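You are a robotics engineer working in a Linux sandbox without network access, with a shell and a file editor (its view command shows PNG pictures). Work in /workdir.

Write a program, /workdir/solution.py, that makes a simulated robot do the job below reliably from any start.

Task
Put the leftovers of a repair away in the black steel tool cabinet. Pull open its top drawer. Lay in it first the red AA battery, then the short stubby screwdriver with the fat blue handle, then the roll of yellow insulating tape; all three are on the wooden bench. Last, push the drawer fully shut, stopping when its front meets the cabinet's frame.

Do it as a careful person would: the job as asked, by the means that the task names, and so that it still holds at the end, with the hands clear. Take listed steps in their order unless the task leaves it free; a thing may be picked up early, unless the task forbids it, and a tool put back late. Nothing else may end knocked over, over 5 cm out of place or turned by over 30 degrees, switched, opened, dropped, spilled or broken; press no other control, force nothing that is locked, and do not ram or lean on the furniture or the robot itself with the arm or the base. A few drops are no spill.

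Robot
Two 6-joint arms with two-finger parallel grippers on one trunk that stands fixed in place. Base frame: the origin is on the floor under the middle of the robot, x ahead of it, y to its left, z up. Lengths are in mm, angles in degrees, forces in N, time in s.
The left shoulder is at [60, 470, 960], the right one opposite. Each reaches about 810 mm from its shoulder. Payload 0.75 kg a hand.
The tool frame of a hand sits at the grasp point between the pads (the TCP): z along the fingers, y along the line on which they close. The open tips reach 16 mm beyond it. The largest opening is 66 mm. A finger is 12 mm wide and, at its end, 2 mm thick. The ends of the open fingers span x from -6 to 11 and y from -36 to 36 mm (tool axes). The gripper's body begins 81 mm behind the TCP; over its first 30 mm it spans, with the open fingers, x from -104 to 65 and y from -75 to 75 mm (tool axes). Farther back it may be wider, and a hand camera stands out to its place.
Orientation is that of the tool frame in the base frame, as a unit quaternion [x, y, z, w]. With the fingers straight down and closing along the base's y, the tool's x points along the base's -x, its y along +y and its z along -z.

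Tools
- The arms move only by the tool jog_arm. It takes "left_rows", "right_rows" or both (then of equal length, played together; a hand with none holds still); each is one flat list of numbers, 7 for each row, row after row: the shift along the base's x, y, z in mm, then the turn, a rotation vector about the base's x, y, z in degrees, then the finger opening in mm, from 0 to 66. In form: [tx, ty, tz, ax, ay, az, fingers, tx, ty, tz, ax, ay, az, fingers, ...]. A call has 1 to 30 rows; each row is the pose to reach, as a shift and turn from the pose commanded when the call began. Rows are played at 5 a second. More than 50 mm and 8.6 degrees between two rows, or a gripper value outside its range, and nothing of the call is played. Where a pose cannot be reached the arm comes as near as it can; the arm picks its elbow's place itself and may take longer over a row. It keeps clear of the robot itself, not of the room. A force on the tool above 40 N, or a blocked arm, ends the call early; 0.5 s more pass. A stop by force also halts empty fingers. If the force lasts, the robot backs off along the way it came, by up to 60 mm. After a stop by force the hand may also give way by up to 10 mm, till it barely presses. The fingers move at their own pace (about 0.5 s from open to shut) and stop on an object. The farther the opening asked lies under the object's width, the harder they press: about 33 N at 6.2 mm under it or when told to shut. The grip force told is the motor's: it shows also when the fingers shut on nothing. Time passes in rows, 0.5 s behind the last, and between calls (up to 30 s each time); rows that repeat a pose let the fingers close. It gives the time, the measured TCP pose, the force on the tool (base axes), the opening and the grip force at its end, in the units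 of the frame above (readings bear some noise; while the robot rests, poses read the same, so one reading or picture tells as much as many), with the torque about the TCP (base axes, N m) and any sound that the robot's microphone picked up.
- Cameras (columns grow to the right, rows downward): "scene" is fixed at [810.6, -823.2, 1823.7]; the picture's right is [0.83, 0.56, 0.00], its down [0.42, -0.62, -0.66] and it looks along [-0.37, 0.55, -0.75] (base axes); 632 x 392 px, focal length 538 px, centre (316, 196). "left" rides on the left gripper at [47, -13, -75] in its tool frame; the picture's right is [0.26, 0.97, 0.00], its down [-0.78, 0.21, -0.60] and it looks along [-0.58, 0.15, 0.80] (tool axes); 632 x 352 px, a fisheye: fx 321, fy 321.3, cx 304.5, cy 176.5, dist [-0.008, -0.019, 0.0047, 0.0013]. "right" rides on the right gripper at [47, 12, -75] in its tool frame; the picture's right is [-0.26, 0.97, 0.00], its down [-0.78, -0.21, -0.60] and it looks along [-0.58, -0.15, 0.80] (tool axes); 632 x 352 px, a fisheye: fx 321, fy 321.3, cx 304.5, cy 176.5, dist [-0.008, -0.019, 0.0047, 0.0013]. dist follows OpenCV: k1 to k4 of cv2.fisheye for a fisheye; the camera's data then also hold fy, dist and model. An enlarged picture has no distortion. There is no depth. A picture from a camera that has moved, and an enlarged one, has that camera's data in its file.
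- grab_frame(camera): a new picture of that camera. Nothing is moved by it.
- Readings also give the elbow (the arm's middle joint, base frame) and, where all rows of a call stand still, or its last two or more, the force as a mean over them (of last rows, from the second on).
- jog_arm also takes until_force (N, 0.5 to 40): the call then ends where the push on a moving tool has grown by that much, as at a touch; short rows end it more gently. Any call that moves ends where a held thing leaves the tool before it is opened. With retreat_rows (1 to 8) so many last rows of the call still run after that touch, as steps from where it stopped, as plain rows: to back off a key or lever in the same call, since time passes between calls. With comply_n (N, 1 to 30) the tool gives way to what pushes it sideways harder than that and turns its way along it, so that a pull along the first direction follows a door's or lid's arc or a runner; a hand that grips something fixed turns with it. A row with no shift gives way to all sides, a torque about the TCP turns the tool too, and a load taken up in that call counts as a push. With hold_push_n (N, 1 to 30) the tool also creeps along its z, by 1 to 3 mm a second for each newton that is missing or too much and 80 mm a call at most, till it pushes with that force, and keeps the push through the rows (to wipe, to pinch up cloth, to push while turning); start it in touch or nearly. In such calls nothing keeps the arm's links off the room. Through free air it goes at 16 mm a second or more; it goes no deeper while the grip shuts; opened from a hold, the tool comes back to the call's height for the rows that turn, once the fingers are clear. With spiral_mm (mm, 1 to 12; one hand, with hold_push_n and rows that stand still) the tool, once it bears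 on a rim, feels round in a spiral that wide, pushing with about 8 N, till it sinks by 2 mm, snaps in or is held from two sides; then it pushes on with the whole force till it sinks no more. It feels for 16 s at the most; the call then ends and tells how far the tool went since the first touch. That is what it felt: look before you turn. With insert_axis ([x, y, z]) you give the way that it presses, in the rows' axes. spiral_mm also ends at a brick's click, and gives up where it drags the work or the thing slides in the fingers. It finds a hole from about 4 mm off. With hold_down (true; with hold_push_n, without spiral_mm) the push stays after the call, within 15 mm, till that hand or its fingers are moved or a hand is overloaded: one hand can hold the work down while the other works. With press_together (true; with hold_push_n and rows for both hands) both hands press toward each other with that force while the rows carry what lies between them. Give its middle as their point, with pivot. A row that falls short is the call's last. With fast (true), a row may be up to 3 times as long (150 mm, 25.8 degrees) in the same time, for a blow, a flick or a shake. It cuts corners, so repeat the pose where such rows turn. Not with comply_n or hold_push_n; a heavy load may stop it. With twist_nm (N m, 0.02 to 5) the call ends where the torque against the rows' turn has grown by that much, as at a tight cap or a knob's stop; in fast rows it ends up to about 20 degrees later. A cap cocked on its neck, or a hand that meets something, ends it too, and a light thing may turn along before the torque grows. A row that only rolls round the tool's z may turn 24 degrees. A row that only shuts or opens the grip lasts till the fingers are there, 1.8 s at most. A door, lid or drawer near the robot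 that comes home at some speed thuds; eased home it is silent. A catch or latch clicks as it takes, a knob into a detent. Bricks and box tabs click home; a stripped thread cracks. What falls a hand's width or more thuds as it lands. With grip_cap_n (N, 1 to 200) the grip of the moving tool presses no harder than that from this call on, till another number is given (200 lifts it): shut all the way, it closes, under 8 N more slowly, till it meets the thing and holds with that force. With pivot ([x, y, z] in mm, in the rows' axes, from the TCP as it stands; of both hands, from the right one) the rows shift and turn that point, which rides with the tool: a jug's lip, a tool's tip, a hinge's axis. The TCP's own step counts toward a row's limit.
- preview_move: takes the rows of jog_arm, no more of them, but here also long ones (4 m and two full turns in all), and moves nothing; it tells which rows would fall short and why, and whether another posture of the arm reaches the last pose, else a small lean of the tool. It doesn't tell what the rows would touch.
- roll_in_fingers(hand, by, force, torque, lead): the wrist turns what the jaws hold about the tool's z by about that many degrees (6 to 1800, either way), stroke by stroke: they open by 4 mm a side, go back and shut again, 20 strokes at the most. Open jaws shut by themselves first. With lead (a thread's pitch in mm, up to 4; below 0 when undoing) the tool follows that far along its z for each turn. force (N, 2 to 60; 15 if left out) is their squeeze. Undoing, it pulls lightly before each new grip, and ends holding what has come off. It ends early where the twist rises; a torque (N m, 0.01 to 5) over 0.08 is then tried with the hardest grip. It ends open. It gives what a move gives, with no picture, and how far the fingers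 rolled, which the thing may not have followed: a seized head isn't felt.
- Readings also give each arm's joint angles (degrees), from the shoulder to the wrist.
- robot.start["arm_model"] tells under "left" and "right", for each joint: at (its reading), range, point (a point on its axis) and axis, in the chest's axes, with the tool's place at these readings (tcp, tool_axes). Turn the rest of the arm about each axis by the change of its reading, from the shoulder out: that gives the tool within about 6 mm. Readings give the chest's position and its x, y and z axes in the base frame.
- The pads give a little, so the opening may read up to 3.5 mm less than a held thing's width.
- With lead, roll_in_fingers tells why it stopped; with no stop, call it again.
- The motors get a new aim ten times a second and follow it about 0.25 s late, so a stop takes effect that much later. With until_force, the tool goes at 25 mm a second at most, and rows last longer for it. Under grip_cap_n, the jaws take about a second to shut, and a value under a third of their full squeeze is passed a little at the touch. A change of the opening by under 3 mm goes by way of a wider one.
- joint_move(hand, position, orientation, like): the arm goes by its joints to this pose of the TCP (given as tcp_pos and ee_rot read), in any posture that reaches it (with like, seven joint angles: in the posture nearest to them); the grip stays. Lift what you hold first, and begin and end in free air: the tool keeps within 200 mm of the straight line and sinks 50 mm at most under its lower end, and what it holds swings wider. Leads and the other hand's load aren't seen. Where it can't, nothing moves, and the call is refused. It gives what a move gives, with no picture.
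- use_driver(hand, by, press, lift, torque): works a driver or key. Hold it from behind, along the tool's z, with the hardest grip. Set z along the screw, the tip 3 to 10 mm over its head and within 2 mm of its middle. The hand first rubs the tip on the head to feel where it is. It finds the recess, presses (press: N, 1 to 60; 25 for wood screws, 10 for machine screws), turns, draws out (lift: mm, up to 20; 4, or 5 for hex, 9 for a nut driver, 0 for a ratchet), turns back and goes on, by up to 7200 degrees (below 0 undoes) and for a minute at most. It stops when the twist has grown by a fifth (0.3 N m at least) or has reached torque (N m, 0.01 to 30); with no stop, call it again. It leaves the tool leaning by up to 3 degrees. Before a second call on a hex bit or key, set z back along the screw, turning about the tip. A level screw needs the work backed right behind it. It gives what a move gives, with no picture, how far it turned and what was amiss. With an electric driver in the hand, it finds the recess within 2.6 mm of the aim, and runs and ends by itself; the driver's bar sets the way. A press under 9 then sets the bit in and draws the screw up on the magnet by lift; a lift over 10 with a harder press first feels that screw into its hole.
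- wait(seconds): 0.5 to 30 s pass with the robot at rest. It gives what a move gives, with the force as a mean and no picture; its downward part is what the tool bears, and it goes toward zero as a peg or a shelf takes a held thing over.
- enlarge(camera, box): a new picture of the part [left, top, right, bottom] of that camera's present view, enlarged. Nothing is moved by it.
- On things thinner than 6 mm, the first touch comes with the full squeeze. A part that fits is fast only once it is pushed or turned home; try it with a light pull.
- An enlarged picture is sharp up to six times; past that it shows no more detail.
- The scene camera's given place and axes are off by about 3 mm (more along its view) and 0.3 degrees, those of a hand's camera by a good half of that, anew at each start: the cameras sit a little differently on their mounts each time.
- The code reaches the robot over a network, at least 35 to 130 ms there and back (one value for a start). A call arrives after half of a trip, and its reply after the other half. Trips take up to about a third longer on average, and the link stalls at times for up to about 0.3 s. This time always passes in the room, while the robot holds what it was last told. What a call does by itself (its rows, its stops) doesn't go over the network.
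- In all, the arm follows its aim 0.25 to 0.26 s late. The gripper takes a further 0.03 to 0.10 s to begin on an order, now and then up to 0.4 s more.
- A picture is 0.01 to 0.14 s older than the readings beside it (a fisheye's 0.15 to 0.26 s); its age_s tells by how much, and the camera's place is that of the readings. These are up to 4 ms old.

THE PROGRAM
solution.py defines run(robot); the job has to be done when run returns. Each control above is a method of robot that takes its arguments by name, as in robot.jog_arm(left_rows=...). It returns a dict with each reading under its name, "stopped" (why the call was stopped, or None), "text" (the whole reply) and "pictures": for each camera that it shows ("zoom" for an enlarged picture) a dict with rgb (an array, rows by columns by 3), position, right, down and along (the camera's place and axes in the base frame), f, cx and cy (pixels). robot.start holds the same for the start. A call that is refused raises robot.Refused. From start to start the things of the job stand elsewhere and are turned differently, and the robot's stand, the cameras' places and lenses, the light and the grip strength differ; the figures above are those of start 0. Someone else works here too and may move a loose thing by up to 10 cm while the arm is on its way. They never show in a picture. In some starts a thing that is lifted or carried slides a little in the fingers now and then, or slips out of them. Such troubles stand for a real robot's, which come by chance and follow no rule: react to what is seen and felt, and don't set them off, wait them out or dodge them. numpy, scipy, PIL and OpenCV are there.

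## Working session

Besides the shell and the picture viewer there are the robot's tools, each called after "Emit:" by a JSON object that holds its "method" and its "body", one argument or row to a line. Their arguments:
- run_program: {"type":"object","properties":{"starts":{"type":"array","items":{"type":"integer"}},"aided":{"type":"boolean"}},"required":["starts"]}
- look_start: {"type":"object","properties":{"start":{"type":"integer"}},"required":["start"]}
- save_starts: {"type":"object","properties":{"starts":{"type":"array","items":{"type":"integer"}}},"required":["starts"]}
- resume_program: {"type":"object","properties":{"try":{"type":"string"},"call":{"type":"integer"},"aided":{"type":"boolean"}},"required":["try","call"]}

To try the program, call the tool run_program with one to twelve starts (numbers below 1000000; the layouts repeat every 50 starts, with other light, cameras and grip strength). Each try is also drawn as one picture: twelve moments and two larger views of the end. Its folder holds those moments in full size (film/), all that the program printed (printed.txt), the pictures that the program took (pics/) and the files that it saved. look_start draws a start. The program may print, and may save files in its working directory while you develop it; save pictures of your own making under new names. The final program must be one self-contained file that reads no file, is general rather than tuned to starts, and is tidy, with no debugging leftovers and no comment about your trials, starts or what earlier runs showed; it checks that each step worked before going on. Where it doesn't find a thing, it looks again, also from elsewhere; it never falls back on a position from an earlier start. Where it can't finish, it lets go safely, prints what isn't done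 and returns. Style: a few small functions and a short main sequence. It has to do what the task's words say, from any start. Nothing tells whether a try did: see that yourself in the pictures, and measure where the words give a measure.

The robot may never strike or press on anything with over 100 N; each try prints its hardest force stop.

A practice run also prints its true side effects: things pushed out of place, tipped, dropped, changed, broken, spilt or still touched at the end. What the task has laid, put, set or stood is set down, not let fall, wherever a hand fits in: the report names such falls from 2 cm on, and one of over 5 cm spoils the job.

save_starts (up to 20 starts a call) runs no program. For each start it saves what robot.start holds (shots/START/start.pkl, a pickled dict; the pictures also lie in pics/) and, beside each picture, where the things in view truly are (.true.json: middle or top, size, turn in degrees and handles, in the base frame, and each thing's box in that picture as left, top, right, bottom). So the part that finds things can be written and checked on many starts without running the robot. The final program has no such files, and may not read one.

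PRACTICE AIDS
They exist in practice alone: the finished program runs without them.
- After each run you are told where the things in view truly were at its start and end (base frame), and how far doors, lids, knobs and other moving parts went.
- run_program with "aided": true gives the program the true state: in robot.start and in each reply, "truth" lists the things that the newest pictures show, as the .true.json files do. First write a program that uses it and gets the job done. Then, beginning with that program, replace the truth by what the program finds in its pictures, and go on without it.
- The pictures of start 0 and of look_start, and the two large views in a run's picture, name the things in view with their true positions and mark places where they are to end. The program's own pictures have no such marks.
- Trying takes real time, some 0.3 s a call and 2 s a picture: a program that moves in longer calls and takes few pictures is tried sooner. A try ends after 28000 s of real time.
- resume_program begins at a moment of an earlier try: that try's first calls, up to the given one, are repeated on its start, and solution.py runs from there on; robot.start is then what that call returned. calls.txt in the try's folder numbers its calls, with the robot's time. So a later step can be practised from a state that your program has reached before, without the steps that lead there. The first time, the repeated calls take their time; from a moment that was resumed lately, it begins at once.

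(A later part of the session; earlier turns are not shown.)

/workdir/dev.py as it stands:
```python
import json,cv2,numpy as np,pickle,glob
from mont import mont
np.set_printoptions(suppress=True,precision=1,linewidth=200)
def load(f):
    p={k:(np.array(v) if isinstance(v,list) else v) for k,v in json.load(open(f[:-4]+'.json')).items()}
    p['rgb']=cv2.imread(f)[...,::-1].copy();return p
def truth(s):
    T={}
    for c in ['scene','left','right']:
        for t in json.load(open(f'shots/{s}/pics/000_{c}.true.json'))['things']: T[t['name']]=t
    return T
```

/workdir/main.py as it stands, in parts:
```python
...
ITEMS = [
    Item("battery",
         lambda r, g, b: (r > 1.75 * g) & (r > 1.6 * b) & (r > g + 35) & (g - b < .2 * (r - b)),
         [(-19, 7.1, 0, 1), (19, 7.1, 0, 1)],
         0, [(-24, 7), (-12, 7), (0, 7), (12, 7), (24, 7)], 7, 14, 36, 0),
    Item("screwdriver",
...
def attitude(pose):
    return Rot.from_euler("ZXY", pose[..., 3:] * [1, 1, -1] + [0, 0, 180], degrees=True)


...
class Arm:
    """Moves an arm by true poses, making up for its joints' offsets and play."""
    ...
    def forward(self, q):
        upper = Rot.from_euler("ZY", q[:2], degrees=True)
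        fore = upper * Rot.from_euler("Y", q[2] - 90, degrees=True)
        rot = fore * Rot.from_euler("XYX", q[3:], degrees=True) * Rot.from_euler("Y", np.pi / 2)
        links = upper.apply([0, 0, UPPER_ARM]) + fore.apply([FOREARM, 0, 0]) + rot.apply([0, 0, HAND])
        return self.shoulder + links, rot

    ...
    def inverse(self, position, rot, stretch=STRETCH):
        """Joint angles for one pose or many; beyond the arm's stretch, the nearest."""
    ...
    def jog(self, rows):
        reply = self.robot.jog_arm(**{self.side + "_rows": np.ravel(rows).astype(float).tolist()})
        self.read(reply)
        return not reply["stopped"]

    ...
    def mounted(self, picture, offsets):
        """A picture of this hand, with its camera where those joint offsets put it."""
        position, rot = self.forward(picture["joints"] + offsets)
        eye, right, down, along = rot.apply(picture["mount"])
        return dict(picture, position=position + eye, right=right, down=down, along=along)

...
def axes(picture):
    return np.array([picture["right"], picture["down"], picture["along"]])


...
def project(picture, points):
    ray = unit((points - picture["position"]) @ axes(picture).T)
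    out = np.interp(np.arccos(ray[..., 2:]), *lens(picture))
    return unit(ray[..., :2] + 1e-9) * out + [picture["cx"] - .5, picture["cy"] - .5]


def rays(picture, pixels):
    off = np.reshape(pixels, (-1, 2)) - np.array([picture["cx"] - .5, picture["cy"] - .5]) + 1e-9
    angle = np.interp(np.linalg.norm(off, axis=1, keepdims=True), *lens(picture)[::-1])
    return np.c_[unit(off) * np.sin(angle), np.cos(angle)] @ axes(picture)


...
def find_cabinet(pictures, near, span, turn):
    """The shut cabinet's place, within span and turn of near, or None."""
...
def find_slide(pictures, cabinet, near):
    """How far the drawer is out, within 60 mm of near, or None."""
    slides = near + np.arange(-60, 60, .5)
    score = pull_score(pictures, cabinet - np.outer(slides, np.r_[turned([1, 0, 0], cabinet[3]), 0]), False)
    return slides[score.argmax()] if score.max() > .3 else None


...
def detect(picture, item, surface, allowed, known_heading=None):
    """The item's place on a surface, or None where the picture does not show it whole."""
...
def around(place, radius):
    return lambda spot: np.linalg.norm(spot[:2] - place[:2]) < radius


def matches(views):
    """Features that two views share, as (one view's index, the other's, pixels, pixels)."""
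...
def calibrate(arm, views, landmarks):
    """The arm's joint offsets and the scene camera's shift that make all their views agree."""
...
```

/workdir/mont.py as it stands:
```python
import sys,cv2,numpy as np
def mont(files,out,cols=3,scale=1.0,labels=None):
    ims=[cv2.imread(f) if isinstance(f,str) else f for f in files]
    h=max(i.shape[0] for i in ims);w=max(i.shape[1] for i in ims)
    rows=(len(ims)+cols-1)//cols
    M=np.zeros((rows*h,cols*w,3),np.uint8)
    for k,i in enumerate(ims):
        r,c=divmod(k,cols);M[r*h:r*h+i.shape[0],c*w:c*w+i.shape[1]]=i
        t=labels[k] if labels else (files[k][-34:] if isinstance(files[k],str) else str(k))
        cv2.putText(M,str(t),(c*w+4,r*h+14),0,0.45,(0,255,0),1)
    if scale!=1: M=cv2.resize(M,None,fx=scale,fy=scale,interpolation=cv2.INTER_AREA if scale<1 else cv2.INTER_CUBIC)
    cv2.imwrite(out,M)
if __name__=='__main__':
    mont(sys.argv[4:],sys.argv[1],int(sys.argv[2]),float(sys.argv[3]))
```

View /workdir/runs/009_start0/film.png

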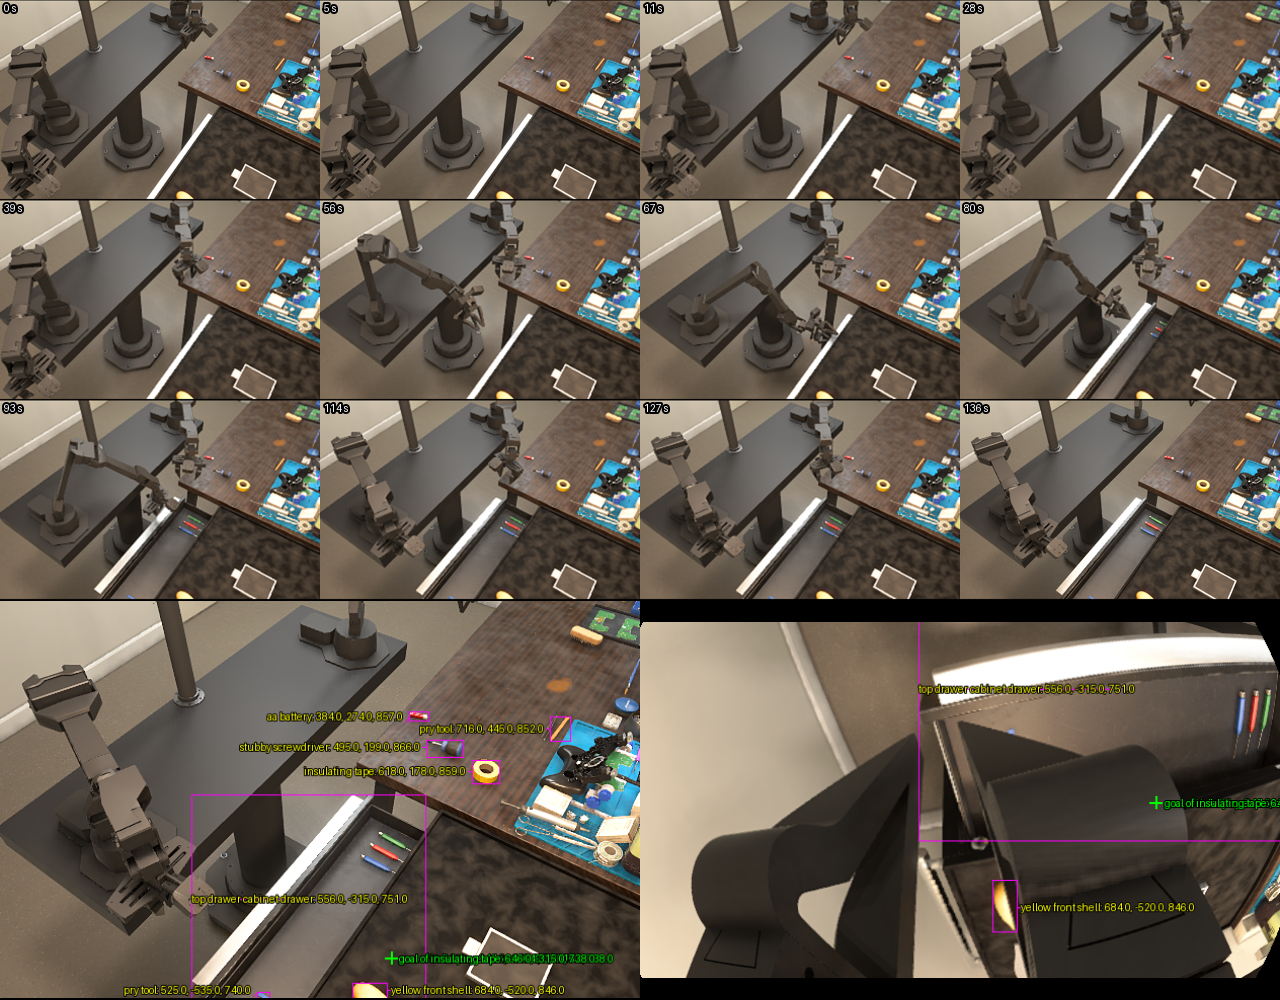

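```bash
cd /workdir && grep '!!' runs/009_start0/log.txt | sed 's/.*!!/!!/' ; ls runs/009_start0 runs/009_start0/pics | head -60; python3 -c "
import pickle
s=pickle.load(open('shots/0/start.pkl','rb'))
import pprint;pprint.pprint(s['arm_model']['right'],width=200)"
```

```text
!! ["right hand out of reach, approached as far as the arm can: row 4 (row 4: the arm would meet the robot's body; short by 10.0 mm and 4.0 degrees)"]
!! ['stopped in row 4 (right hand): the force on the tool passed its limit at 40 N (the readings are from after the stop); the commanded pose is now the measured one']
!! ['stopped in row 8 (right hand): the held thing left the tool; the commanded pose is now the measured one']
!! ['stopped in row 2 (right hand): the force on the tool passed its limit at 40 N (the readings are from after the stop); the commanded pose is now the measured one']
!! ['stopped in row 4 (right hand): the force on the tool passed its limit at 45 N (the readings are from after the stop); the commanded pose is now the measured one']
runs/009_start0:
calls.txt
film
film.png
log.txt
pics
printed.txt
solution.py

runs/009_start0/pics:
000_left.json
000_left.png
000_right.json
000_right.png
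000_scene.json
000_scene.png
001_scene.json
001_scene.png
003_scene.json
003_scene.png
004_scene.json
004_scene.png
005_zoom.json
005_zoom.png
009_left.json
009_left.png
012_left.json
012_left.png
016_left.json
016_left.png
019_left.json
019_left.png
023_left.json
023_left.png
026_left.json
026_left.png
030_left.json
030_left.png
034_left.json
034_left.png
042_left.json
042_left.png
047_left.json
047_left.png
050_left.json
050_left.png
090_left.json
090_left.png
098_left.json
098_left.png
104_left.json
104_left.png
109_left.json
109_left.png
114_left.json
114_left.png
{'at': [-46.75, 2.54, 0.0, 94.4, -0.21, 85.22, -46.78],
 'axis': [[0.0, 0.0, 1.0], [0.7283, 0.6852, 0.0], [0.0, 0.0, 0.0], [0.7283, 0.6852, 0.0], [0.6802, -0.723, -0.1208], [0.728, 0.6855, -0.0037], [-0.0285, 0.0249, -0.9993]],
 'point': [[60.0, -470.0, -48.0], [60.0, -470.0, 0.0], [60.0, -470.0, 0.0], [109.9, -523.0, 297.1], [245.9, -667.6, 272.9], [313.9, -739.9, 260.8], [310.9, -737.3, 156.2]],
 'range': [[-175.0, 175.0], [-104.0, 70.0], [0.0, 0.0], [2.0, 178.0], [-175.0, 175.0], [-105.0, 126.0], [-175.0, 175.0]],
 'slides': [False, False, False, False, False, False, False],
 'tcp': [308.3, -734.9, 61.2],
 'tool_axes': [[-0.9996, -0.0005, 0.0277], [0.0002, 0.9997, 0.0249], [-0.0277, 0.0249, -0.9993]]}
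```

```bash
cd /workdir && ls runs/009_start0/film; python3 mont.py tmp/m.png 2 1 runs/009_start0/film/0[5-8]*.png
```

```text
00_0s.png
01_5s.png
02_11s.png
03_28s.png
04_39s.png
05_56s.png
06_67s.png
07_80s.png
08_93s.png
09_114s.png
10_127s.png
11_136s.png
```

```bash
cd /workdir && cat > e1.py <<'EOF'

def run(robot):
    np.set_printoptions(suppress=True,precision=2,linewidth=200)
    a=Arm(robot,'left'); out=[]
    P=np.array(robot.start['left_tcp_pos']);R=Rot.from_quat(robot.start['left_ee_rot'])
    q=a.inverse(P,R)
    st={'P':P,'R':R,'q':q}
    def go(q1,n,tag='',hold=0):
        rows=[]
        for qq in list(np.linspace(st['q'],q1,n+1)[1:])+[q1]*hold:
            p,r=a.forward(qq);rows.append([*(p-st['P']),*(r*st['R'].inv()).as_rotvec(degrees=True),66])
        b=a.joints.copy();ok=a.jog(rows)
        out.append(f"{tag} n{n} dcmd {q1-st['q']} moved {a.joints-b} lead {q1-a.joints} F {a.force} {ok}")
        st.update(P=p,R=r,q=q1.copy())
    go(q,1,'zero')
    pose=np.array([388,0,960,-50,0,8.]);go(a.inverse(pose[:3],attitude(pose)),14,'go')
    for j in (0,1,2):
        e=np.eye(6)[j];s=[.15,.3,.3][j]
        for d in [s]*10+[-s]*12: go(st['q']+e*d,1,f'j{j}')
        for d,n in [(3,1),(-3,1),(3,3),(-3,3),(3,8),(-3,8),(6,3),(-6,3),(6,6),(-6,6)]:
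            go(st['q']+e*d,n,f'J{j}')
        go(st['q'],1,'zero');go(st['q'],10,'zero')
    open('log.txt','w').write('\n'.join(out)+'\n')
EOF
cat main.py e1.py > solution.py
```

```text
(no output)
```

Emit:
{"method": "run_program", "body": {
  "starts": [0],
  "aided": true
}}

```text
start 0: the program ran to its end; ended at 106 s after 104 calls; force stops 0; side effects: none; picture: runs/010_start0/film.png
truly, at the start (base frame, mm): top drawer cabinet drawer middle [737.0, -315.0, 751.0], slid to 0.0 (shut 0.0, open 435.0); aa battery middle [384.0, 274.0, 857.0], turned -163.0 degrees; stubby screwdriver middle [495.0, 199.0, 866.0], turned -174.0 degrees; insulating tape middle [618.0, 178.0, 859.0], turned 140.0 degrees; solder sucker plunger middle [698.0, 101.0, 865.0], slid to -0.0 (shut 0.0, open 36.0)
truly, at the end (base frame, mm): top drawer cabinet drawer middle [737.0, -315.0, 751.0], slid to 0.0 (shut 0.0, open 435.0); aa battery middle [384.0, 274.0, 857.0], turned -163.0 degrees; stubby screwdriver middle [495.0, 199.0, 866.0], turned -174.0 degrees; insulating tape middle [618.0, 178.0, 859.0], turned 140.0 degrees; solder sucker plunger middle [698.0, 101.0, 865.0], slid to -0.0 (shut 0.0, open 36.0); ring forceps middle [811.0, 88.0, 857.0], turned -90.0 degrees; forceps arm middle [799.0, 69.0, 857.0], turned to 0.0 degrees (shut 0.0, open 32.0); solder sucker middle [808.0, 117.0, 865.0], turned -82.0 degrees; joystick carton middle [786.0, 163.0, 866.0], turned -92.0 degrees
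truly, parts that move: top drawer cabinet drawer slides from 0 (shut) to 435 (open) mm: 0 at the start, 0 to 0 on the way, 0 at the end; solder sucker plunger slides from 0 (shut) to 36 (open) mm: -0 at the start, -0 to -0 on the way, -0 at the end; forceps arm turns from 0 (shut) to 32 (open) degrees: 0 at the start, 0 to 0 on the way, 0 at the end; chip puller arm turns from 0 (shut) to 15 (open) degrees: -0 at the start, -0 to -0 on the way, -0 at the end
```

```bash
cd /workdir && python3 - <<'EOF'
import re,numpy as np
for l in open('runs/010_start0/log.txt'):
    v=[np.array(x.split(),float) for x in re.findall(r'\[([^\]]*)\]',l)]
    t=l.split()[:2]
    j=int(t[0][1]) if t[0][0] in 'jJ' else 1
    print(t[0],t[1],f"{v[0][j]:+.1f}|mv",' '.join(f'{x:+.2f}' for x in v[1][:3]),'|ld',' '.join(f'{x:+.1f}' for x in v[2][[0,1,2,4]]))
EOF
```

```text
zero n1 +0.0|mv -0.04 +0.06 -0.07 |ld +0.0 -0.1 +0.1 +0.1
go n14 +23.2|mv -2.29 +22.39 -23.54 |ld -0.6 +0.7 -0.8 -0.6
j0 n1 +0.1|mv -0.08 +0.07 -0.05 |ld -0.4 +0.6 -0.7 -0.4
j0 n1 +0.1|mv +0.01 +0.18 -0.31 |ld -0.2 +0.5 -0.4 -0.3
j0 n1 +0.1|mv +0.12 -0.04 +0.06 |ld -0.2 +0.5 -0.5 -0.2
j0 n1 +0.1|mv +0.07 +0.09 -0.12 |ld -0.1 +0.4 -0.3 -0.1
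j0 n1 +0.1|mv +0.28 -0.05 +0.10 |ld -0.3 +0.5 -0.4 -0.1
j0 n1 +0.1|mv +0.16 -0.01 +0.06 |ld -0.3 +0.5 -0.5 -0.0
j0 n1 +0.1|mv +0.09 -0.05 +0.10 |ld -0.2 +0.5 -0.6 +0.1
j0 n1 +0.1|mv +0.19 +0.01 +0.12 |ld -0.2 +0.5 -0.7 +0.2
j0 n1 +0.1|mv +0.10 +0.06 -0.07 |ld -0.2 +0.5 -0.7 +0.2
j0 n1 +0.1|mv +0.07 +0.13 -0.22 |ld -0.1 +0.3 -0.4 -0.1
j0 n1 -0.1|mv +0.01 -0.03 +0.09 |ld -0.3 +0.4 -0.5 +0.0
j0 n1 -0.1|mv +0.00 -0.00 +0.02 |ld -0.4 +0.4 -0.5 +0.0
j0 n1 -0.1|mv -0.04 -0.07 +0.16 |ld -0.5 +0.4 -0.7 +0.2
j0 n1 -0.1|mv -0.16 +0.07 -0.07 |ld -0.5 +0.4 -0.6 +0.2
j0 n1 -0.1|mv -0.19 -0.04 +0.04 |ld -0.5 +0.4 -0.7 +0.2
j0 n1 -0.1|mv -0.04 -0.07 +0.13 |ld -0.6 +0.5 -0.8 +0.3
j0 n1 -0.1|mv -0.21 +0.14 -0.23 |ld -0.5 +0.3 -0.6 +0.0
j0 n1 -0.1|mv -0.18 +0.07 -0.13 |ld -0.5 +0.3 -0.4 -0.0
j0 n1 -0.1|mv -0.10 -0.16 +0.05 |ld -0.6 +0.4 -0.5 -0.1
j0 n1 -0.1|mv -0.28 +0.05 -0.25 |ld -0.4 +0.4 -0.2 -0.3
j0 n1 -0.1|mv -0.11 +0.06 -0.11 |ld -0.5 +0.3 -0.1 -0.3
j0 n1 -0.1|mv -0.15 +0.07 -0.11 |ld -0.5 +0.2 -0.0 -0.4
J0 n1 +3.0|mv +2.68 -0.02 -0.18 |ld -0.1 +0.3 +0.2 -0.6
J0 n1 -3.0|mv -2.71 +0.33 -0.58 |ld -0.4 -0.1 +0.7 -0.8
J0 n3 +3.0|mv +2.75 -0.12 +0.59 |ld -0.2 +0.1 +0.1 -0.4
J0 n3 -3.0|mv -2.70 +0.19 -0.34 |ld -0.5 -0.1 +0.5 -0.6
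J0 n8 +3.0|mv +2.66 -0.16 +0.35 |ld -0.1 +0.0 +0.1 -0.4
J0 n8 -3.0|mv -2.63 +0.15 -0.20 |ld -0.5 -0.1 +0.3 -0.5
J0 n3 +6.0|mv +5.68 -0.33 +0.53 |ld -0.2 +0.2 -0.2 -0.4
J0 n3 -6.0|mv -5.67 +0.43 -0.17 |ld -0.5 -0.2 -0.0 -0.3
J0 n6 +6.0|mv +5.73 -0.29 +0.21 |ld -0.3 +0.1 -0.2 -0.2
J0 n6 -6.0|mv -5.81 +0.28 +0.13 |ld -0.5 -0.2 -0.4 -0.0
zero n1 +0.0|mv -0.01 -0.02 +0.10 |ld -0.4 -0.2 -0.5 +0.1
zero n10 +0.0|mv -0.01 +0.00 +0.07 |ld -0.4 -0.2 -0.5 +0.1
j1 n1 +0.3|mv -0.05 +0.01 +0.00 |ld -0.4 +0.1 -0.5 +0.1
j1 n1 +0.3|mv +0.02 -0.02 -0.15 |ld -0.4 +0.4 -0.4 -0.0
j1 n1 +0.3|mv -0.00 +0.06 +0.25 |ld -0.4 +0.6 -0.7 +0.1
j1 n1 +0.3|mv +0.00 +0.20 -0.07 |ld -0.4 +0.7 -0.6 +0.1
j1 n1 +0.3|mv -0.01 +0.01 +0.25 |ld -0.4 +1.0 -0.8 +0.3
j1 n1 +0.3|mv -0.03 +0.67 -0.10 |ld -0.4 +0.7 -0.7 +0.1
j1 n1 +0.3|mv +0.05 +0.38 -0.07 |ld -0.4 +0.6 -0.7 -0.1
j1 n1 +0.3|mv -0.03 +0.03 +0.01 |ld -0.4 +0.8 -0.7 +0.1
j1 n1 +0.3|mv +0.01 +0.24 -0.12 |ld -0.4 +0.9 -0.5 +0.1
j1 n1 +0.3|mv -0.04 +0.47 +0.33 |ld -0.3 +0.7 -0.9 +0.1
j1 n1 -0.3|mv +0.02 +0.12 -0.35 |ld -0.4 +0.3 -0.5 -0.2
j1 n1 -0.3|mv -0.02 +0.01 +0.03 |ld -0.3 +0.0 -0.6 -0.0
j1 n1 -0.3|mv +0.02 +0.04 -0.28 |ld -0.4 -0.3 -0.3 -0.3
j1 n1 -0.3|mv +0.01 +0.07 -0.16 |ld -0.4 -0.7 -0.1 -0.4
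j1 n1 -0.3|mv -0.01 -0.03 +0.12 |ld -0.4 -0.9 -0.2 -0.0
j1 n1 -0.3|mv +0.02 -0.09 +0.15 |ld -0.4 -1.2 -0.4 -0.1
j1 n1 -0.3|mv -0.04 +0.01 -0.06 |ld -0.3 -1.5 -0.3 +0.1
j1 n1 -0.3|mv +0.04 +0.04 -0.11 |ld -0.4 -1.8 -0.2 -0.2
j1 n1 -0.3|mv +0.03 -0.10 +0.08 |ld -0.4 -2.0 -0.3 +0.0
j1 n1 -0.3|mv -0.05 -0.14 +0.18 |ld -0.4 -2.2 -0.5 -0.1
j1 n1 -0.3|mv +0.02 -0.42 -0.46 |ld -0.4 -2.0 -0.0 -0.3
j1 n1 -0.3|mv -0.01 -0.29 +0.20 |ld -0.4 -2.1 -0.2 -0.1
J1 n1 +3.0|mv -0.03 +0.03 +0.47 |ld -0.3 +0.9 -0.7 +0.4
J1 n1 -3.0|mv +0.03 +0.03 -0.25 |ld -0.4 -2.1 -0.4 -0.2
J1 n3 +3.0|mv -0.02 -0.03 +0.35 |ld -0.4 +0.9 -0.8 +0.2
J1 n3 -3.0|mv -0.02 -0.15 -0.01 |ld -0.3 -1.9 -0.8 +0.1
J1 n8 +3.0|mv +0.01 +0.37 -0.03 |ld -0.4 +0.7 -0.7 +0.1
J1 n8 -3.0|mv +0.02 -0.01 -0.91 |ld -0.4 -2.3 +0.2 -0.5
J1 n3 +6.0|mv +0.03 +2.98 +0.28 |ld -0.4 +0.7 -0.1 -0.2
J1 n3 -6.0|mv -0.08 -2.97 +0.17 |ld -0.3 -2.3 -0.3 -0.1
J1 n6 +6.0|mv +0.03 +3.01 +0.19 |ld -0.3 +0.7 -0.5 -0.1
J1 n6 -6.0|mv -0.01 -3.10 +0.16 |ld -0.3 -2.2 -0.6 +0.1
zero n1 +0.0|mv -0.01 +0.03 -0.15 |ld -0.3 -2.2 -0.5 +0.0
zero n10 +0.0|mv +0.07 -0.20 +0.08 |ld -0.4 -2.0 -0.6 +0.1
j2 n1 +0.3|mv -0.02 -0.15 +0.01 |ld -0.4 -1.9 -0.3 -0.0
j2 n1 +0.3|mv -0.01 -0.14 +0.65 |ld -0.4 -1.8 -0.6 +0.3
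j2 n1 +0.3|mv -0.02 +0.01 -0.36 |ld -0.3 -1.8 +0.0 -0.4
j2 n1 +0.3|mv -0.03 -0.10 +0.94 |ld -0.3 -1.7 -0.6 +0.2
j2 n1 +0.3|mv +0.02 -0.06 +0.01 |ld -0.3 -1.6 -0.3 -0.2
j2 n1 +0.3|mv +0.02 +0.07 +0.41 |ld -0.3 -1.7 -0.4 +0.1
j2 n1 +0.3|mv -0.01 -0.00 +0.15 |ld -0.3 -1.7 -0.3 -0.2
j2 n1 +0.3|mv +0.03 -0.09 +0.64 |ld -0.4 -1.6 -0.6 +0.1
j2 n1 +0.3|mv -0.04 -0.04 +0.07 |ld -0.3 -1.5 -0.4 -0.0
j2 n1 +0.3|mv +0.05 +0.02 +0.25 |ld -0.4 -1.6 -0.3 +0.0
j2 n1 -0.3|mv -0.04 +0.06 -0.28 |ld -0.3 -1.6 -0.3 -0.2
j2 n1 -0.3|mv +0.03 -0.20 -0.07 |ld -0.4 -1.4 -0.6 -0.1
j2 n1 -0.3|mv -0.05 +0.12 -0.52 |ld -0.3 -1.5 -0.3 -0.2
j2 n1 -0.3|mv +0.01 -0.10 -0.58 |ld -0.3 -1.4 -0.1 -0.4
j2 n1 -0.3|mv +0.01 -0.06 +0.04 |ld -0.3 -1.4 -0.4 -0.3
j2 n1 -0.3|mv -0.01 +0.02 +0.27 |ld -0.3 -1.4 -1.0 +0.3
j2 n1 -0.3|mv -0.01 -0.11 -0.57 |ld -0.3 -1.3 -0.7 +0.2
j2 n1 -0.3|mv +0.00 +0.04 -0.00 |ld -0.3 -1.3 -1.0 +0.2
j2 n1 -0.3|mv +0.03 -0.10 -0.52 |ld -0.4 -1.2 -0.8 -0.1
j2 n1 -0.3|mv +0.02 -0.00 -0.06 |ld -0.4 -1.2 -1.0 +0.3
j2 n1 -0.3|mv -0.03 -0.05 -0.76 |ld -0.3 -1.2 -0.6 -0.0
j2 n1 -0.3|mv -0.04 +0.07 -0.28 |ld -0.3 -1.2 -0.6 -0.1
J2 n1 +3.0|mv +0.01 +0.09 +2.36 |ld -0.3 -1.3 +0.1 -0.1
J2 n1 -3.0|mv +0.03 -0.17 -2.70 |ld -0.3 -1.2 -0.2 -0.2
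J2 n3 +3.0|mv -0.00 -0.08 +3.58 |ld -0.3 -1.1 -0.8 +0.5
J2 n3 -3.0|mv -0.01 -0.03 -2.35 |ld -0.3 -1.1 -1.5 +0.3
J2 n8 +3.0|mv +0.01 +0.23 +1.37 |ld -0.3 -1.3 +0.2 -0.1
J2 n8 -3.0|mv -0.03 -0.23 -2.45 |ld -0.3 -1.1 -0.4 -0.4
J2 n3 +6.0|mv -0.01 +0.28 +6.35 |ld -0.3 -1.3 -0.7 +0.3
J2 n3 -6.0|mv +0.03 -0.25 -5.87 |ld -0.3 -1.1 -0.9 -0.0
J2 n6 +6.0|mv +0.00 -0.00 +5.34 |ld -0.3 -1.1 -0.2 -0.1
J2 n6 -6.0|mv -0.01 -0.08 -5.37 |ld -0.3 -1.0 -0.8 -0.1
zero n1 +0.0|mv +0.02 -0.13 +0.20 |ld -0.3 -0.9 -1.0 +0.1
zero n10 +0.0|mv -0.04 -0.03 -0.13 |ld -0.3 -0.8 -0.9 +0.0
```

```bash
cd /workdir && cat runs/009_start0/pics/042_left.json; echo; head -12 runs/009_start0/calls.txt | cut -c1-200; python3 mont.py tmp/m.png 2 1 runs/009_start0/pics/0{42,47,50}_left.png runs/009_start0/pics/{104,109,114}_left.png
```

```text
{"position": [329.7, 1.5, 1003.1], "right": [-0.0428, 0.9975, -0.0558], "down": [0.6815, 0.07, 0.7285], "along": [0.7306, -0.007, -0.6828], "f": 321.0, "cx": 304.5, "cy": 176.5, "fy": 321.3, "dist": [-0.008, -0.019, 0.0047, 0.0013], "model": "fisheye", "age_s": 0.209}
1 0.1 s grab_frame
2 4.7 s jog_arm
3 4.8 s grab_frame
4 5.7 s grab_frame
5 5.7 s enlarge
6 9.8 s jog_arm
7 10.8 s wait
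8 10.9 s grab_frame
9 13.1 s jog_arm
10 14.1 s wait
11 14.1 s grab_frame
12 16.2 s jog_arm
```

View /workdir/tmp/m.png

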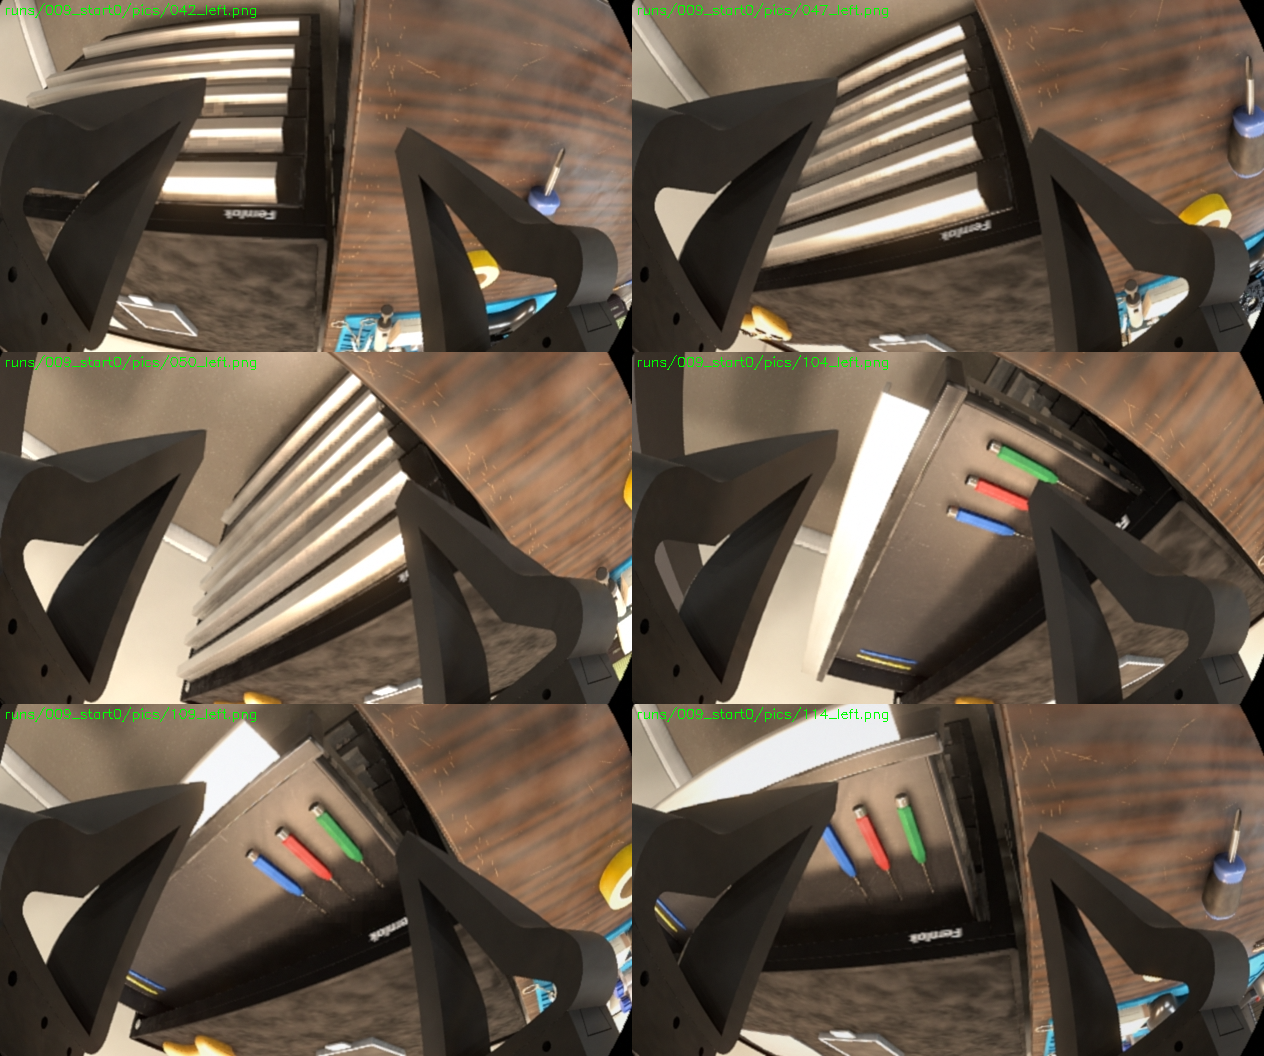

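```bash
cd /workdir && cat > off.py <<'EOF'
from dev import *
from main import *
import main
class FR:
    def __init__(s,start): s.start=pickle.load(open(f'shots/{start}/start.pkl','rb'))
def handpics(run,start,side='left'):
    r=FR(start);a=Arm(r,side);p=r.start['pictures'][side];p={k:np.array(v) if isinstance(v,list) else v for k,v in p.items()}
    pos,rot=a.forward(a.joints);mount=rot.inv().apply([p['position']-pos,*axes(p)])
    out=[]
    for f in sorted(glob.glob(f'{run}/pics/*_{side}.png'))[1:]:
        p=load(f);rot=Rot.from_matrix(axes(p).T@mount[1:]);pos=p['position']-rot.apply(mount[0])
        out.append(dict(p,joints=a.inverse(pos,rot,605.8),mount=mount,file=f))
    return a,out
EOF
cat > t9.py <<'EOF'
from off import *
a,P=handpics('runs/009_start0',0)
V=P[:8]
T={ITEMS[0]:np.array([384,274,857,17.]),ITEMS[1]:np.array([521,202,866,186.]),ITEMS[2]:np.array([618,178,859.5,0])}
S={ITEMS[0]:np.array([378.1,282.8,857,25.]),ITEMS[1]:np.array([521.2,212.9,867,185.]),ITEMS[2]:np.array([619.1,188.2,859.8,0])}
print([(i,j,len(x)) for i,j,x,y in matches(V)])
for L in (T,S):
  for views in (V,P[:11]):
    o,s=calibrate(a,views,L);print(o,s)
    for it in ITEMS:
        e=[detect(a.mounted(v,o),it,850,around(T[it],60),T[it][3]) for v in P]
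        print('  ',it.name,[tuple((x-T[it])[:2].round(0).tolist()) for x in e if x is not None])
    print('  cab',find_cabinet([a.mounted(v,o) for v in P[8:11]],np.array([544.,-310,0,0]),60,6), 'slide',find_slide([a.mounted(v,o) for v in P[11:]],np.array([544.,-315,0,0]),181))
EOF
python3 t9.py
```

```text
[(0, 1, 98), (0, 2, 99), (0, 3, 73), (0, 4, 44), (0, 5, 20), (0, 6, 29), (0, 7, 14), (1, 2, 81), (1, 3, 72), (1, 4, 97), (1, 5, 24), (1, 6, 69), (1, 7, 17), (2, 3, 97), (2, 4, 34), (2, 5, 22), (2, 6, 31), (2, 7, 15), (3, 4, 55), (3, 5, 59), (3, 6, 43), (3, 7, 35), (4, 5, 65), (4, 6, 98), (4, 7, 24), (5, 6, 45), (5, 7, 125), (6, 7, 21)]
[ 0.1 -0.8  0.8 -2.1  1.6  4.1] [-13.1  -6.6   0. ]
   battery [(-16.0, -6.0), (-15.0, -6.0)]
   screwdriver [(-11.0, -6.0), (-11.0, -5.0), (-10.0, -6.0), (-10.0, -6.0), (-11.0, -8.0), (-11.0, -6.0), (-10.0, -9.0), (-11.0, -6.0), (-7.0, 1.0), (-7.0, 1.0), (-8.0, 1.0)]
   tape [(-16.0, -8.0), (-15.0, -7.0), (-12.0, -7.0), (-13.0, -6.0), (-16.0, -5.0), (-11.0, -7.0), (-13.0, -6.0)]
  cab [ 541.9 -322.3    0.    -0.6] slide 195.5
[-0.  -0.6  0.8 -2.1  1.7  4.1] [-14.6  -7.1   0. ]
   battery [(-16.0, -7.0), (-16.0, -7.0)]
   screwdriver [(-12.0, -6.0), (-12.0, -6.0), (-11.0, -7.0), (-11.0, -6.0), (-13.0, -8.0), (-12.0, -6.0), (-11.0, -9.0), (-11.0, -6.0), (-9.0, -1.0), (-9.0, -1.0), (-9.0, -1.0)]
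   tape [(-18.0, -9.0), (-14.0, -8.0), (-16.0, -8.0), (-14.0, -7.0), (-18.0, -5.0), (-15.0, -5.0), (-15.0, -7.0)]
  cab [ 537.2 -321.8    0.    -0.8] slide 196.5
[ 0.8 -1.1  0.9 -2.1  1.7  4.1] [ -7.  -11.8   0. ]
   battery [(-12.0, -2.0), (-11.0, -3.0)]
   screwdriver [(-6.0, -0.0), (-5.0, 0.0), (-6.0, -0.0), (-6.0, -1.0), (-5.0, -4.0), (-6.0, -2.0), (-5.0, -4.0), (-6.0, -1.0), (-2.0, 9.0), (-1.0, 8.0), (-1.0, 9.0)]
   tape [(-9.0, -1.0), (-5.0, -1.0), (-6.0, -0.0), (-6.0, -0.0), (-9.0, 0.0), (-5.0, -1.0), (-7.0, -1.0)]
  cab [ 557.1 -317.     0.     0.2] slide 184.5
[ 0.8 -1.   0.8 -2.1  1.7  4.1] [ -7.5 -11.6   0. ]
   battery [(-13.0, -2.0), (-12.0, -3.0)]
   screwdriver [(-6.0, -0.0), (-6.0, -0.0), (-6.0, -1.0), (-6.0, -0.0), (-6.0, -4.0), (-7.0, -1.0), (-5.0, -4.0), (-7.0, -1.0), (-2.0, 8.0), (-2.0, 8.0), (-2.0, 8.0)]
   tape [(-9.0, -1.0), (-7.0, -1.0), (-8.0, -1.0), (-6.0, -0.0), (-10.0, 1.0), (-8.0, 1.0), (-7.0, -0.0)]
  cab [ 553.4 -318.3    0.     1.6] slide 184.5
```

```bash
cd /workdir && wc -l t5.py t6.py t7.py && cat t6.py | head -70; python3 -c "
import pickle
d=pickle.load(open('runs/008_start0/data.pkl','rb'))
print(type(d), d.keys() if isinstance(d,dict) else len(d))
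for k,v in d.items():
    print(k,type(v),len(v))
"; tail -30 runs/008_start0/solution.py
```

```text
  38 t5.py
  62 t6.py
  22 t7.py
 122 total
from dev import *
from vis0 import *
import vis0
from lib0 import fk
def yellow(r,g,b): return (g>50)&((g-b)/g-abs(r-g)/np.maximum(r,g)>.19)|((g>185)&(g>.94*r)&(g>1.03*b))
ITEMS['insulating tape']['colour']=yellow
def bearing(p,n,T):
    it=ITEMS[n];t=np.array(T[n].get('handles',[T[n]['centre']])[0]);yaw=T[n]['yaw']+(180 if n[0]=='a' else 0)
    m=it['colour'](*np.moveaxis(cv2.GaussianBlur(p['rgb'].astype('f4'),(3,3),.6)+1,2,0)).astype('u1')
    O=[rays(p,c) for c in cv2.findContours(m,0,1)[0] if len(c)>8]
    O=[r for r in O if np.linalg.norm(on_level(p,r.mean(0),t[2])-t)<70]
    if not O:return
    o=np.vstack(O);eye=p['position'];view=unit(o.mean(0));far=np.linalg.norm(t-eye)
    u=unit(np.cross(view,p['down']));w=np.cross(view,u);a=np.linspace(0,2*np.pi,24,endpoint=False)
    D=np.outer(u,np.cos(a))+np.outer(w,np.sin(a));seen=far*((o@D)/(o@view)[:,None]).max(0);P,N=skin(it)
    def res(v):
        R=Rot.from_euler('z',yaw+v[2],degrees=True);d=R.apply(P)+far*view+v[0]*u+v[1]*w
        back=np.maximum(0,(R.apply(N)*unit(d)).sum(1))
        return np.r_[(far*(d@D)/(d@view)[:,None]-40*back[:,None]).max(0)+v[3]-seen,v[2]/3]
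    r=least_squares(res,np.zeros(4))
    if np.sqrt(r.cost/12)<1.0 and abs(r.x[3])<2:return unit(far*view+r.x[0]*u+r.x[1]*w),t
for f in sorted(glob.glob('runs/008*/data.pkl')):
    D=pickle.load(open(f,'rb'));T=D['truth'];obs=[]
    for k,(pos,qt,q,p) in enumerate(D['hand']):
        for n in ITEMS:
            b=bearing(p,n,T)
            if b:obs.append((k,q,p['position'],*b))
    def res(v,pri=[1,1,1,.2,.2,.2]):
        out=[]
        for k,q,eye,b,t in obs:
            p0,r0=fk('left',q);p1,r1=fk('left',q+np.insert(v[:6],2,0));W=r1*r0.inv()
            out.append(np.degrees(np.cross(W.apply(b),unit(t-p1-W.apply(eye-p0)))))
        return np.r_[np.ravel(out),v[:6]*.3*pri]
    r=least_squares(res,np.zeros(6),loss='soft_l1',f_scale=.4)

    import itertools,time
    from lib0 import ik
    t0=time.time()
    qlay=ik('left',np.array([400,-150,755.]),Rot.from_euler('ZY',[-61,140],degrees=True))
    print(f[9:16],'items',r.x,fk('left',qlay+np.insert(r.x,2,0))[0]-fk('left',qlay)[0])
    sift=cv2.SIFT_create(contrastThreshold=.02)
    for sel in [range(len(D['hand'])),[0,2,3,4,5]]:
        V=[]
        for k in sel:
            pos,qt,q,p=D['hand'][k];kp,de=sift.detectAndCompute(cv2.cvtColor(p['rgb'],cv2.COLOR_RGB2GRAY),None)
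            R=Rot.from_quat(qt);V.append((ik('left',pos,R),R.inv().apply(p['position']-pos),R.inv().apply(rays(p,[x.pt for x in kp])),de))
        M=[]
        for i,j in itertools.combinations(range(len(V)),2):
            for a,b in cv2.BFMatcher().knnMatch(V[i][3],V[j][3],k=2):
                ra,rb=V[i][2][a.queryIdx],V[j][2][a.trainIdx]
                if a.distance<.7*b.distance and ra@rb<.9998:M.append((i,j,ra,rb))
        I,J,A,B=map(np.array,zip(*M))
        def res3(v):
            P=[fk('left',x[0]+np.r_[0,v[0],0,v[1:]]) for x in V]
            R=Rot.concatenate([x[1] for x in P]);E=np.array([x[0] for x in P])+R.apply([x[1] for x in V])
            a,b,t=R[I].apply(A),R[J].apply(B),unit(E[I]-E[J])
            e=np.degrees((np.cross(a,t)*b).sum(1)/np.sqrt((np.cross(a,t)**2+np.cross(b,t)**2).sum(1)))
            return np.r_[e,v*[.15,.15,.02,.04,.02]]
        v=np.zeros(5)
        for sc in [2,.5,.15]: rr=least_squares(res3,v,loss='cauchy',f_scale=sc);v=rr.x
        r1=least_squares(lambda a:res(np.r_[a,v])[:-6],[0.],loss='soft_l1',f_scale=.4);w=np.r_[r1.x,v]
        print('    sift',len(M),(abs(rr.fun)<.3).sum(),w,'item err',np.median(np.linalg.norm(r1.fun.reshape(-1,3),axis=1)).round(2),fk('left',qlay+np.insert(w,2,0))[0]-fk('left',qlay)[0],round(time.time()-t0,1))
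<class 'dict'> dict_keys(['truth', 'scene', 'hand'])
truth <class 'dict'> 5
scene <class 'list'> 3
hand <class 'list'> 10
    a=np.degrees(np.arccos((d*d+UP**2-FORE**2)/(2*UP*d)))
    q2=90-np.degrees(np.arcsin(w[2]/d))-a-KINK;q4=bend+KINK
    F=Rot.from_euler('ZY',[az,q2+q4-90],degrees=True)
    e=(F.inv()*rot*Rot.from_euler('Y',-90,degrees=True)).as_euler('XYX',degrees=True)
    if flip:e=(np.array([e[0]+180,-e[1],e[2]+180])+180)%360-180
    return np.array([s*az,q2,0,q4,s*e[0],e[1],s*e[2]])
def jm(A,pos,rot,flip=False):
    q=ik(A.side,np.asarray(pos,float),rot,flip)
    r=A.robot.joint_move(hand=A.side,position=[float(x) for x in pos],orientation=[float(x) for x in rot.as_quat()],like=[float(x) for x in q]);A.take(r)
    print(f"t{r['time_s']} jm {np.array(pos)} {q} -> {A.pos} {A.q} F{A.force}",r['stopped'])
import pickle,io,contextlib
def run(robot):
    T={t['name']:t for t in robot.start['truth']}
    H=np.array(T['top drawer cabinet drawer']['handles'][0])
    L=Arm(robot,'left');out={'truth':T,'scene':[robot.start['pictures']['scene']],'hand':[]}
    names=['aa battery','stubby screwdriver','insulating tape']
    C=np.mean([T[n]['centre'] for n in names],0)
    az=np.degrees(np.arctan2(C[1]-470,C[0]-60))
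    with contextlib.redirect_stdout(io.StringIO()):
        out['hand'].append((L.pos,L.rot.as_quat(),L.q,robot.start['pictures']['left']))
        L.go([330,600,1050],frame(dirn(25,90),-dirn(25,0)))
        out['scene'].append(robot.grab_frame(camera='scene')['pictures']['scene'])
        out['scene'].append(zoom(robot,C,110)['pictures']['zoom'])
        for pitch,spin,dist in [(0,0,260),(0,35,260),(0,-30,260),(20,0,240),(35,0,260),(35,15,230),(20,20,300),(-15,10,250),(0,0,260)]:
            rot=Rot.from_euler('ZY',[az+spin,180-pitch],degrees=True)
            P=C-rot.apply([47,-13,-75]+dist*1.15*unit([-.6,.15,.8]))
            if ik('left',P,rot) is None: continue
            L.go(P,rot,hold=2)
            out['hand'].append((L.pos,L.rot.as_quat(),L.q,robot.grab_frame(camera='left')['pictures']['left']))
    pickle.dump(out,open('data.pkl','wb'))
```

```bash
cd /workdir && cat > t10.py <<'EOF'
from off import *
NM={'battery':'aa battery','screwdriver':'stubby screwdriver','tape':'insulating tape'}
def sets():
    a,P=handpics('runs/009_start0',0);yield '9/0',a,P[:11],truth(0)
    for f in sorted(glob.glob('runs/008*/data.pkl')):
        s=int(f.split('start')[1].split('/')[0]);a,P=handpics(f[:-9],s);yield f'8/{s}',a,P,truth(s)
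out=[]
for n,a,V,T in sets():
    L={it:np.r_[T[NM[it.name]].get('handles',[T[NM[it.name]]['centre']])[0],T[NM[it.name]]['yaw']] for it in ITEMS}
    sh=list(matches(V));si=[]
    for (i,v),(it,pl) in product(enumerate(V),L.items()):
        s=detect(v,it,850,around(pl,80),pl[3])
        if s is not None: si.append((i,project(v,s[:3]),pl[:3],it.name))
    out.append((n,[{k:x for k,x in v.items() if k!='rgb'} for v in V],sh,si,L))
pickle.dump(out,open('tmp/cal.pkl','wb'))
EOF
python3 t10.py; cat > t11.py <<'EOF'
from off import *
a=Arm(FR(0),'left')
for n,V,sh,si,L in pickle.load(open('tmp/cal.pkl','rb')):
    def res(v,shift,ws,mnt,tcp,parts=False):
        now=[a.mounted(dict(x,mount=np.vstack([x['mount'][0]+v[8:11],Rot.from_rotvec(v[11:14],degrees=True).apply(x['mount'][1:])])),v[:6]) for x in V]
        e=[]
        for i,j,p,q in sh:
            base=now[i]["position"]-now[j]["position"];A,B=np.cross(rays(now[i],p),base),rays(now[j],q)
            e.append(np.degrees((A*B).sum(1)/np.sqrt((A**2+np.cross(B,base)**2).sum(1)+1)))
        e=np.concatenate(e);l=np.array([project(now[i],P+[v[6],v[7],0])-px for i,px,P,_ in si])
        d=a.forward(V[0]['joints']+v[:6])[0]-a.forward(V[0]['joints'])[0]
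        if parts:return e,l,d
        rob=lambda x,s:np.sign(x)*np.sqrt(np.log1p((x/s)**2))
        return np.r_[ws*rob(e,.12*SC),rob(l.ravel(),1.5*SC),v[:6]/[1.5,1,1,4,3,4],v[6:8]/shift,v[8:11]/1.7/mnt,v[11:]/.17/mnt,d/tcp]
    lay=np.array([400,-150,755,-61,0,40.]);ql=a.inverse(lay[:3],attitude(lay))
    for tag,args in [('true',(.01,.5,1,99)),('free',(7,.5,1,99)),('nomnt',(7,.5,.01,99)),('tcp',(7,.5,1,3)),('tcp nomnt',(7,.25,.01,3))]:
        v=np.zeros(14)
        for SC in (10,3,1):v=least_squares(res,v,args=args,max_nfev=12).x
        e,l,d=res(v,*args,True)
        print(n,f'{tag:10}',v[:6],v[6:8],v[8:11],'e',np.median(abs(e)).round(3),'l',np.median(abs(l)).round(1),'tcp',d,'lay',a.forward(ql+v[:6])[0]-lay[:3])
EOF
time python3 t11.py
```

```text
Traceback (most recent call last):
  File "/workdir/t10.py", line 15, in <module>
    pickle.dump(out,open('tmp/cal.pkl','wb'))
    ~~~~~~~~~~~^^^^^^^^^^^^^^^^^^^^^^^^^^^^^^
_pickle.PicklingError: Can't pickle <function <lambda> at 0x7f4e5c3ccfe0>: attribute lookup <lambda> on main failed
Traceback (most recent call last):
  File "/workdir/t11.py", line 3, in <module>
    for n,V,sh,si,L in pickle.load(open('tmp/cal.pkl','rb')):
                       ~~~~~~~~~~~^^^^^^^^^^^^^^^^^^^^^^^^^^
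EOFError: Ran out of input

real	0m0.414s
user	0m0.565s
sys	0m0.044s
```

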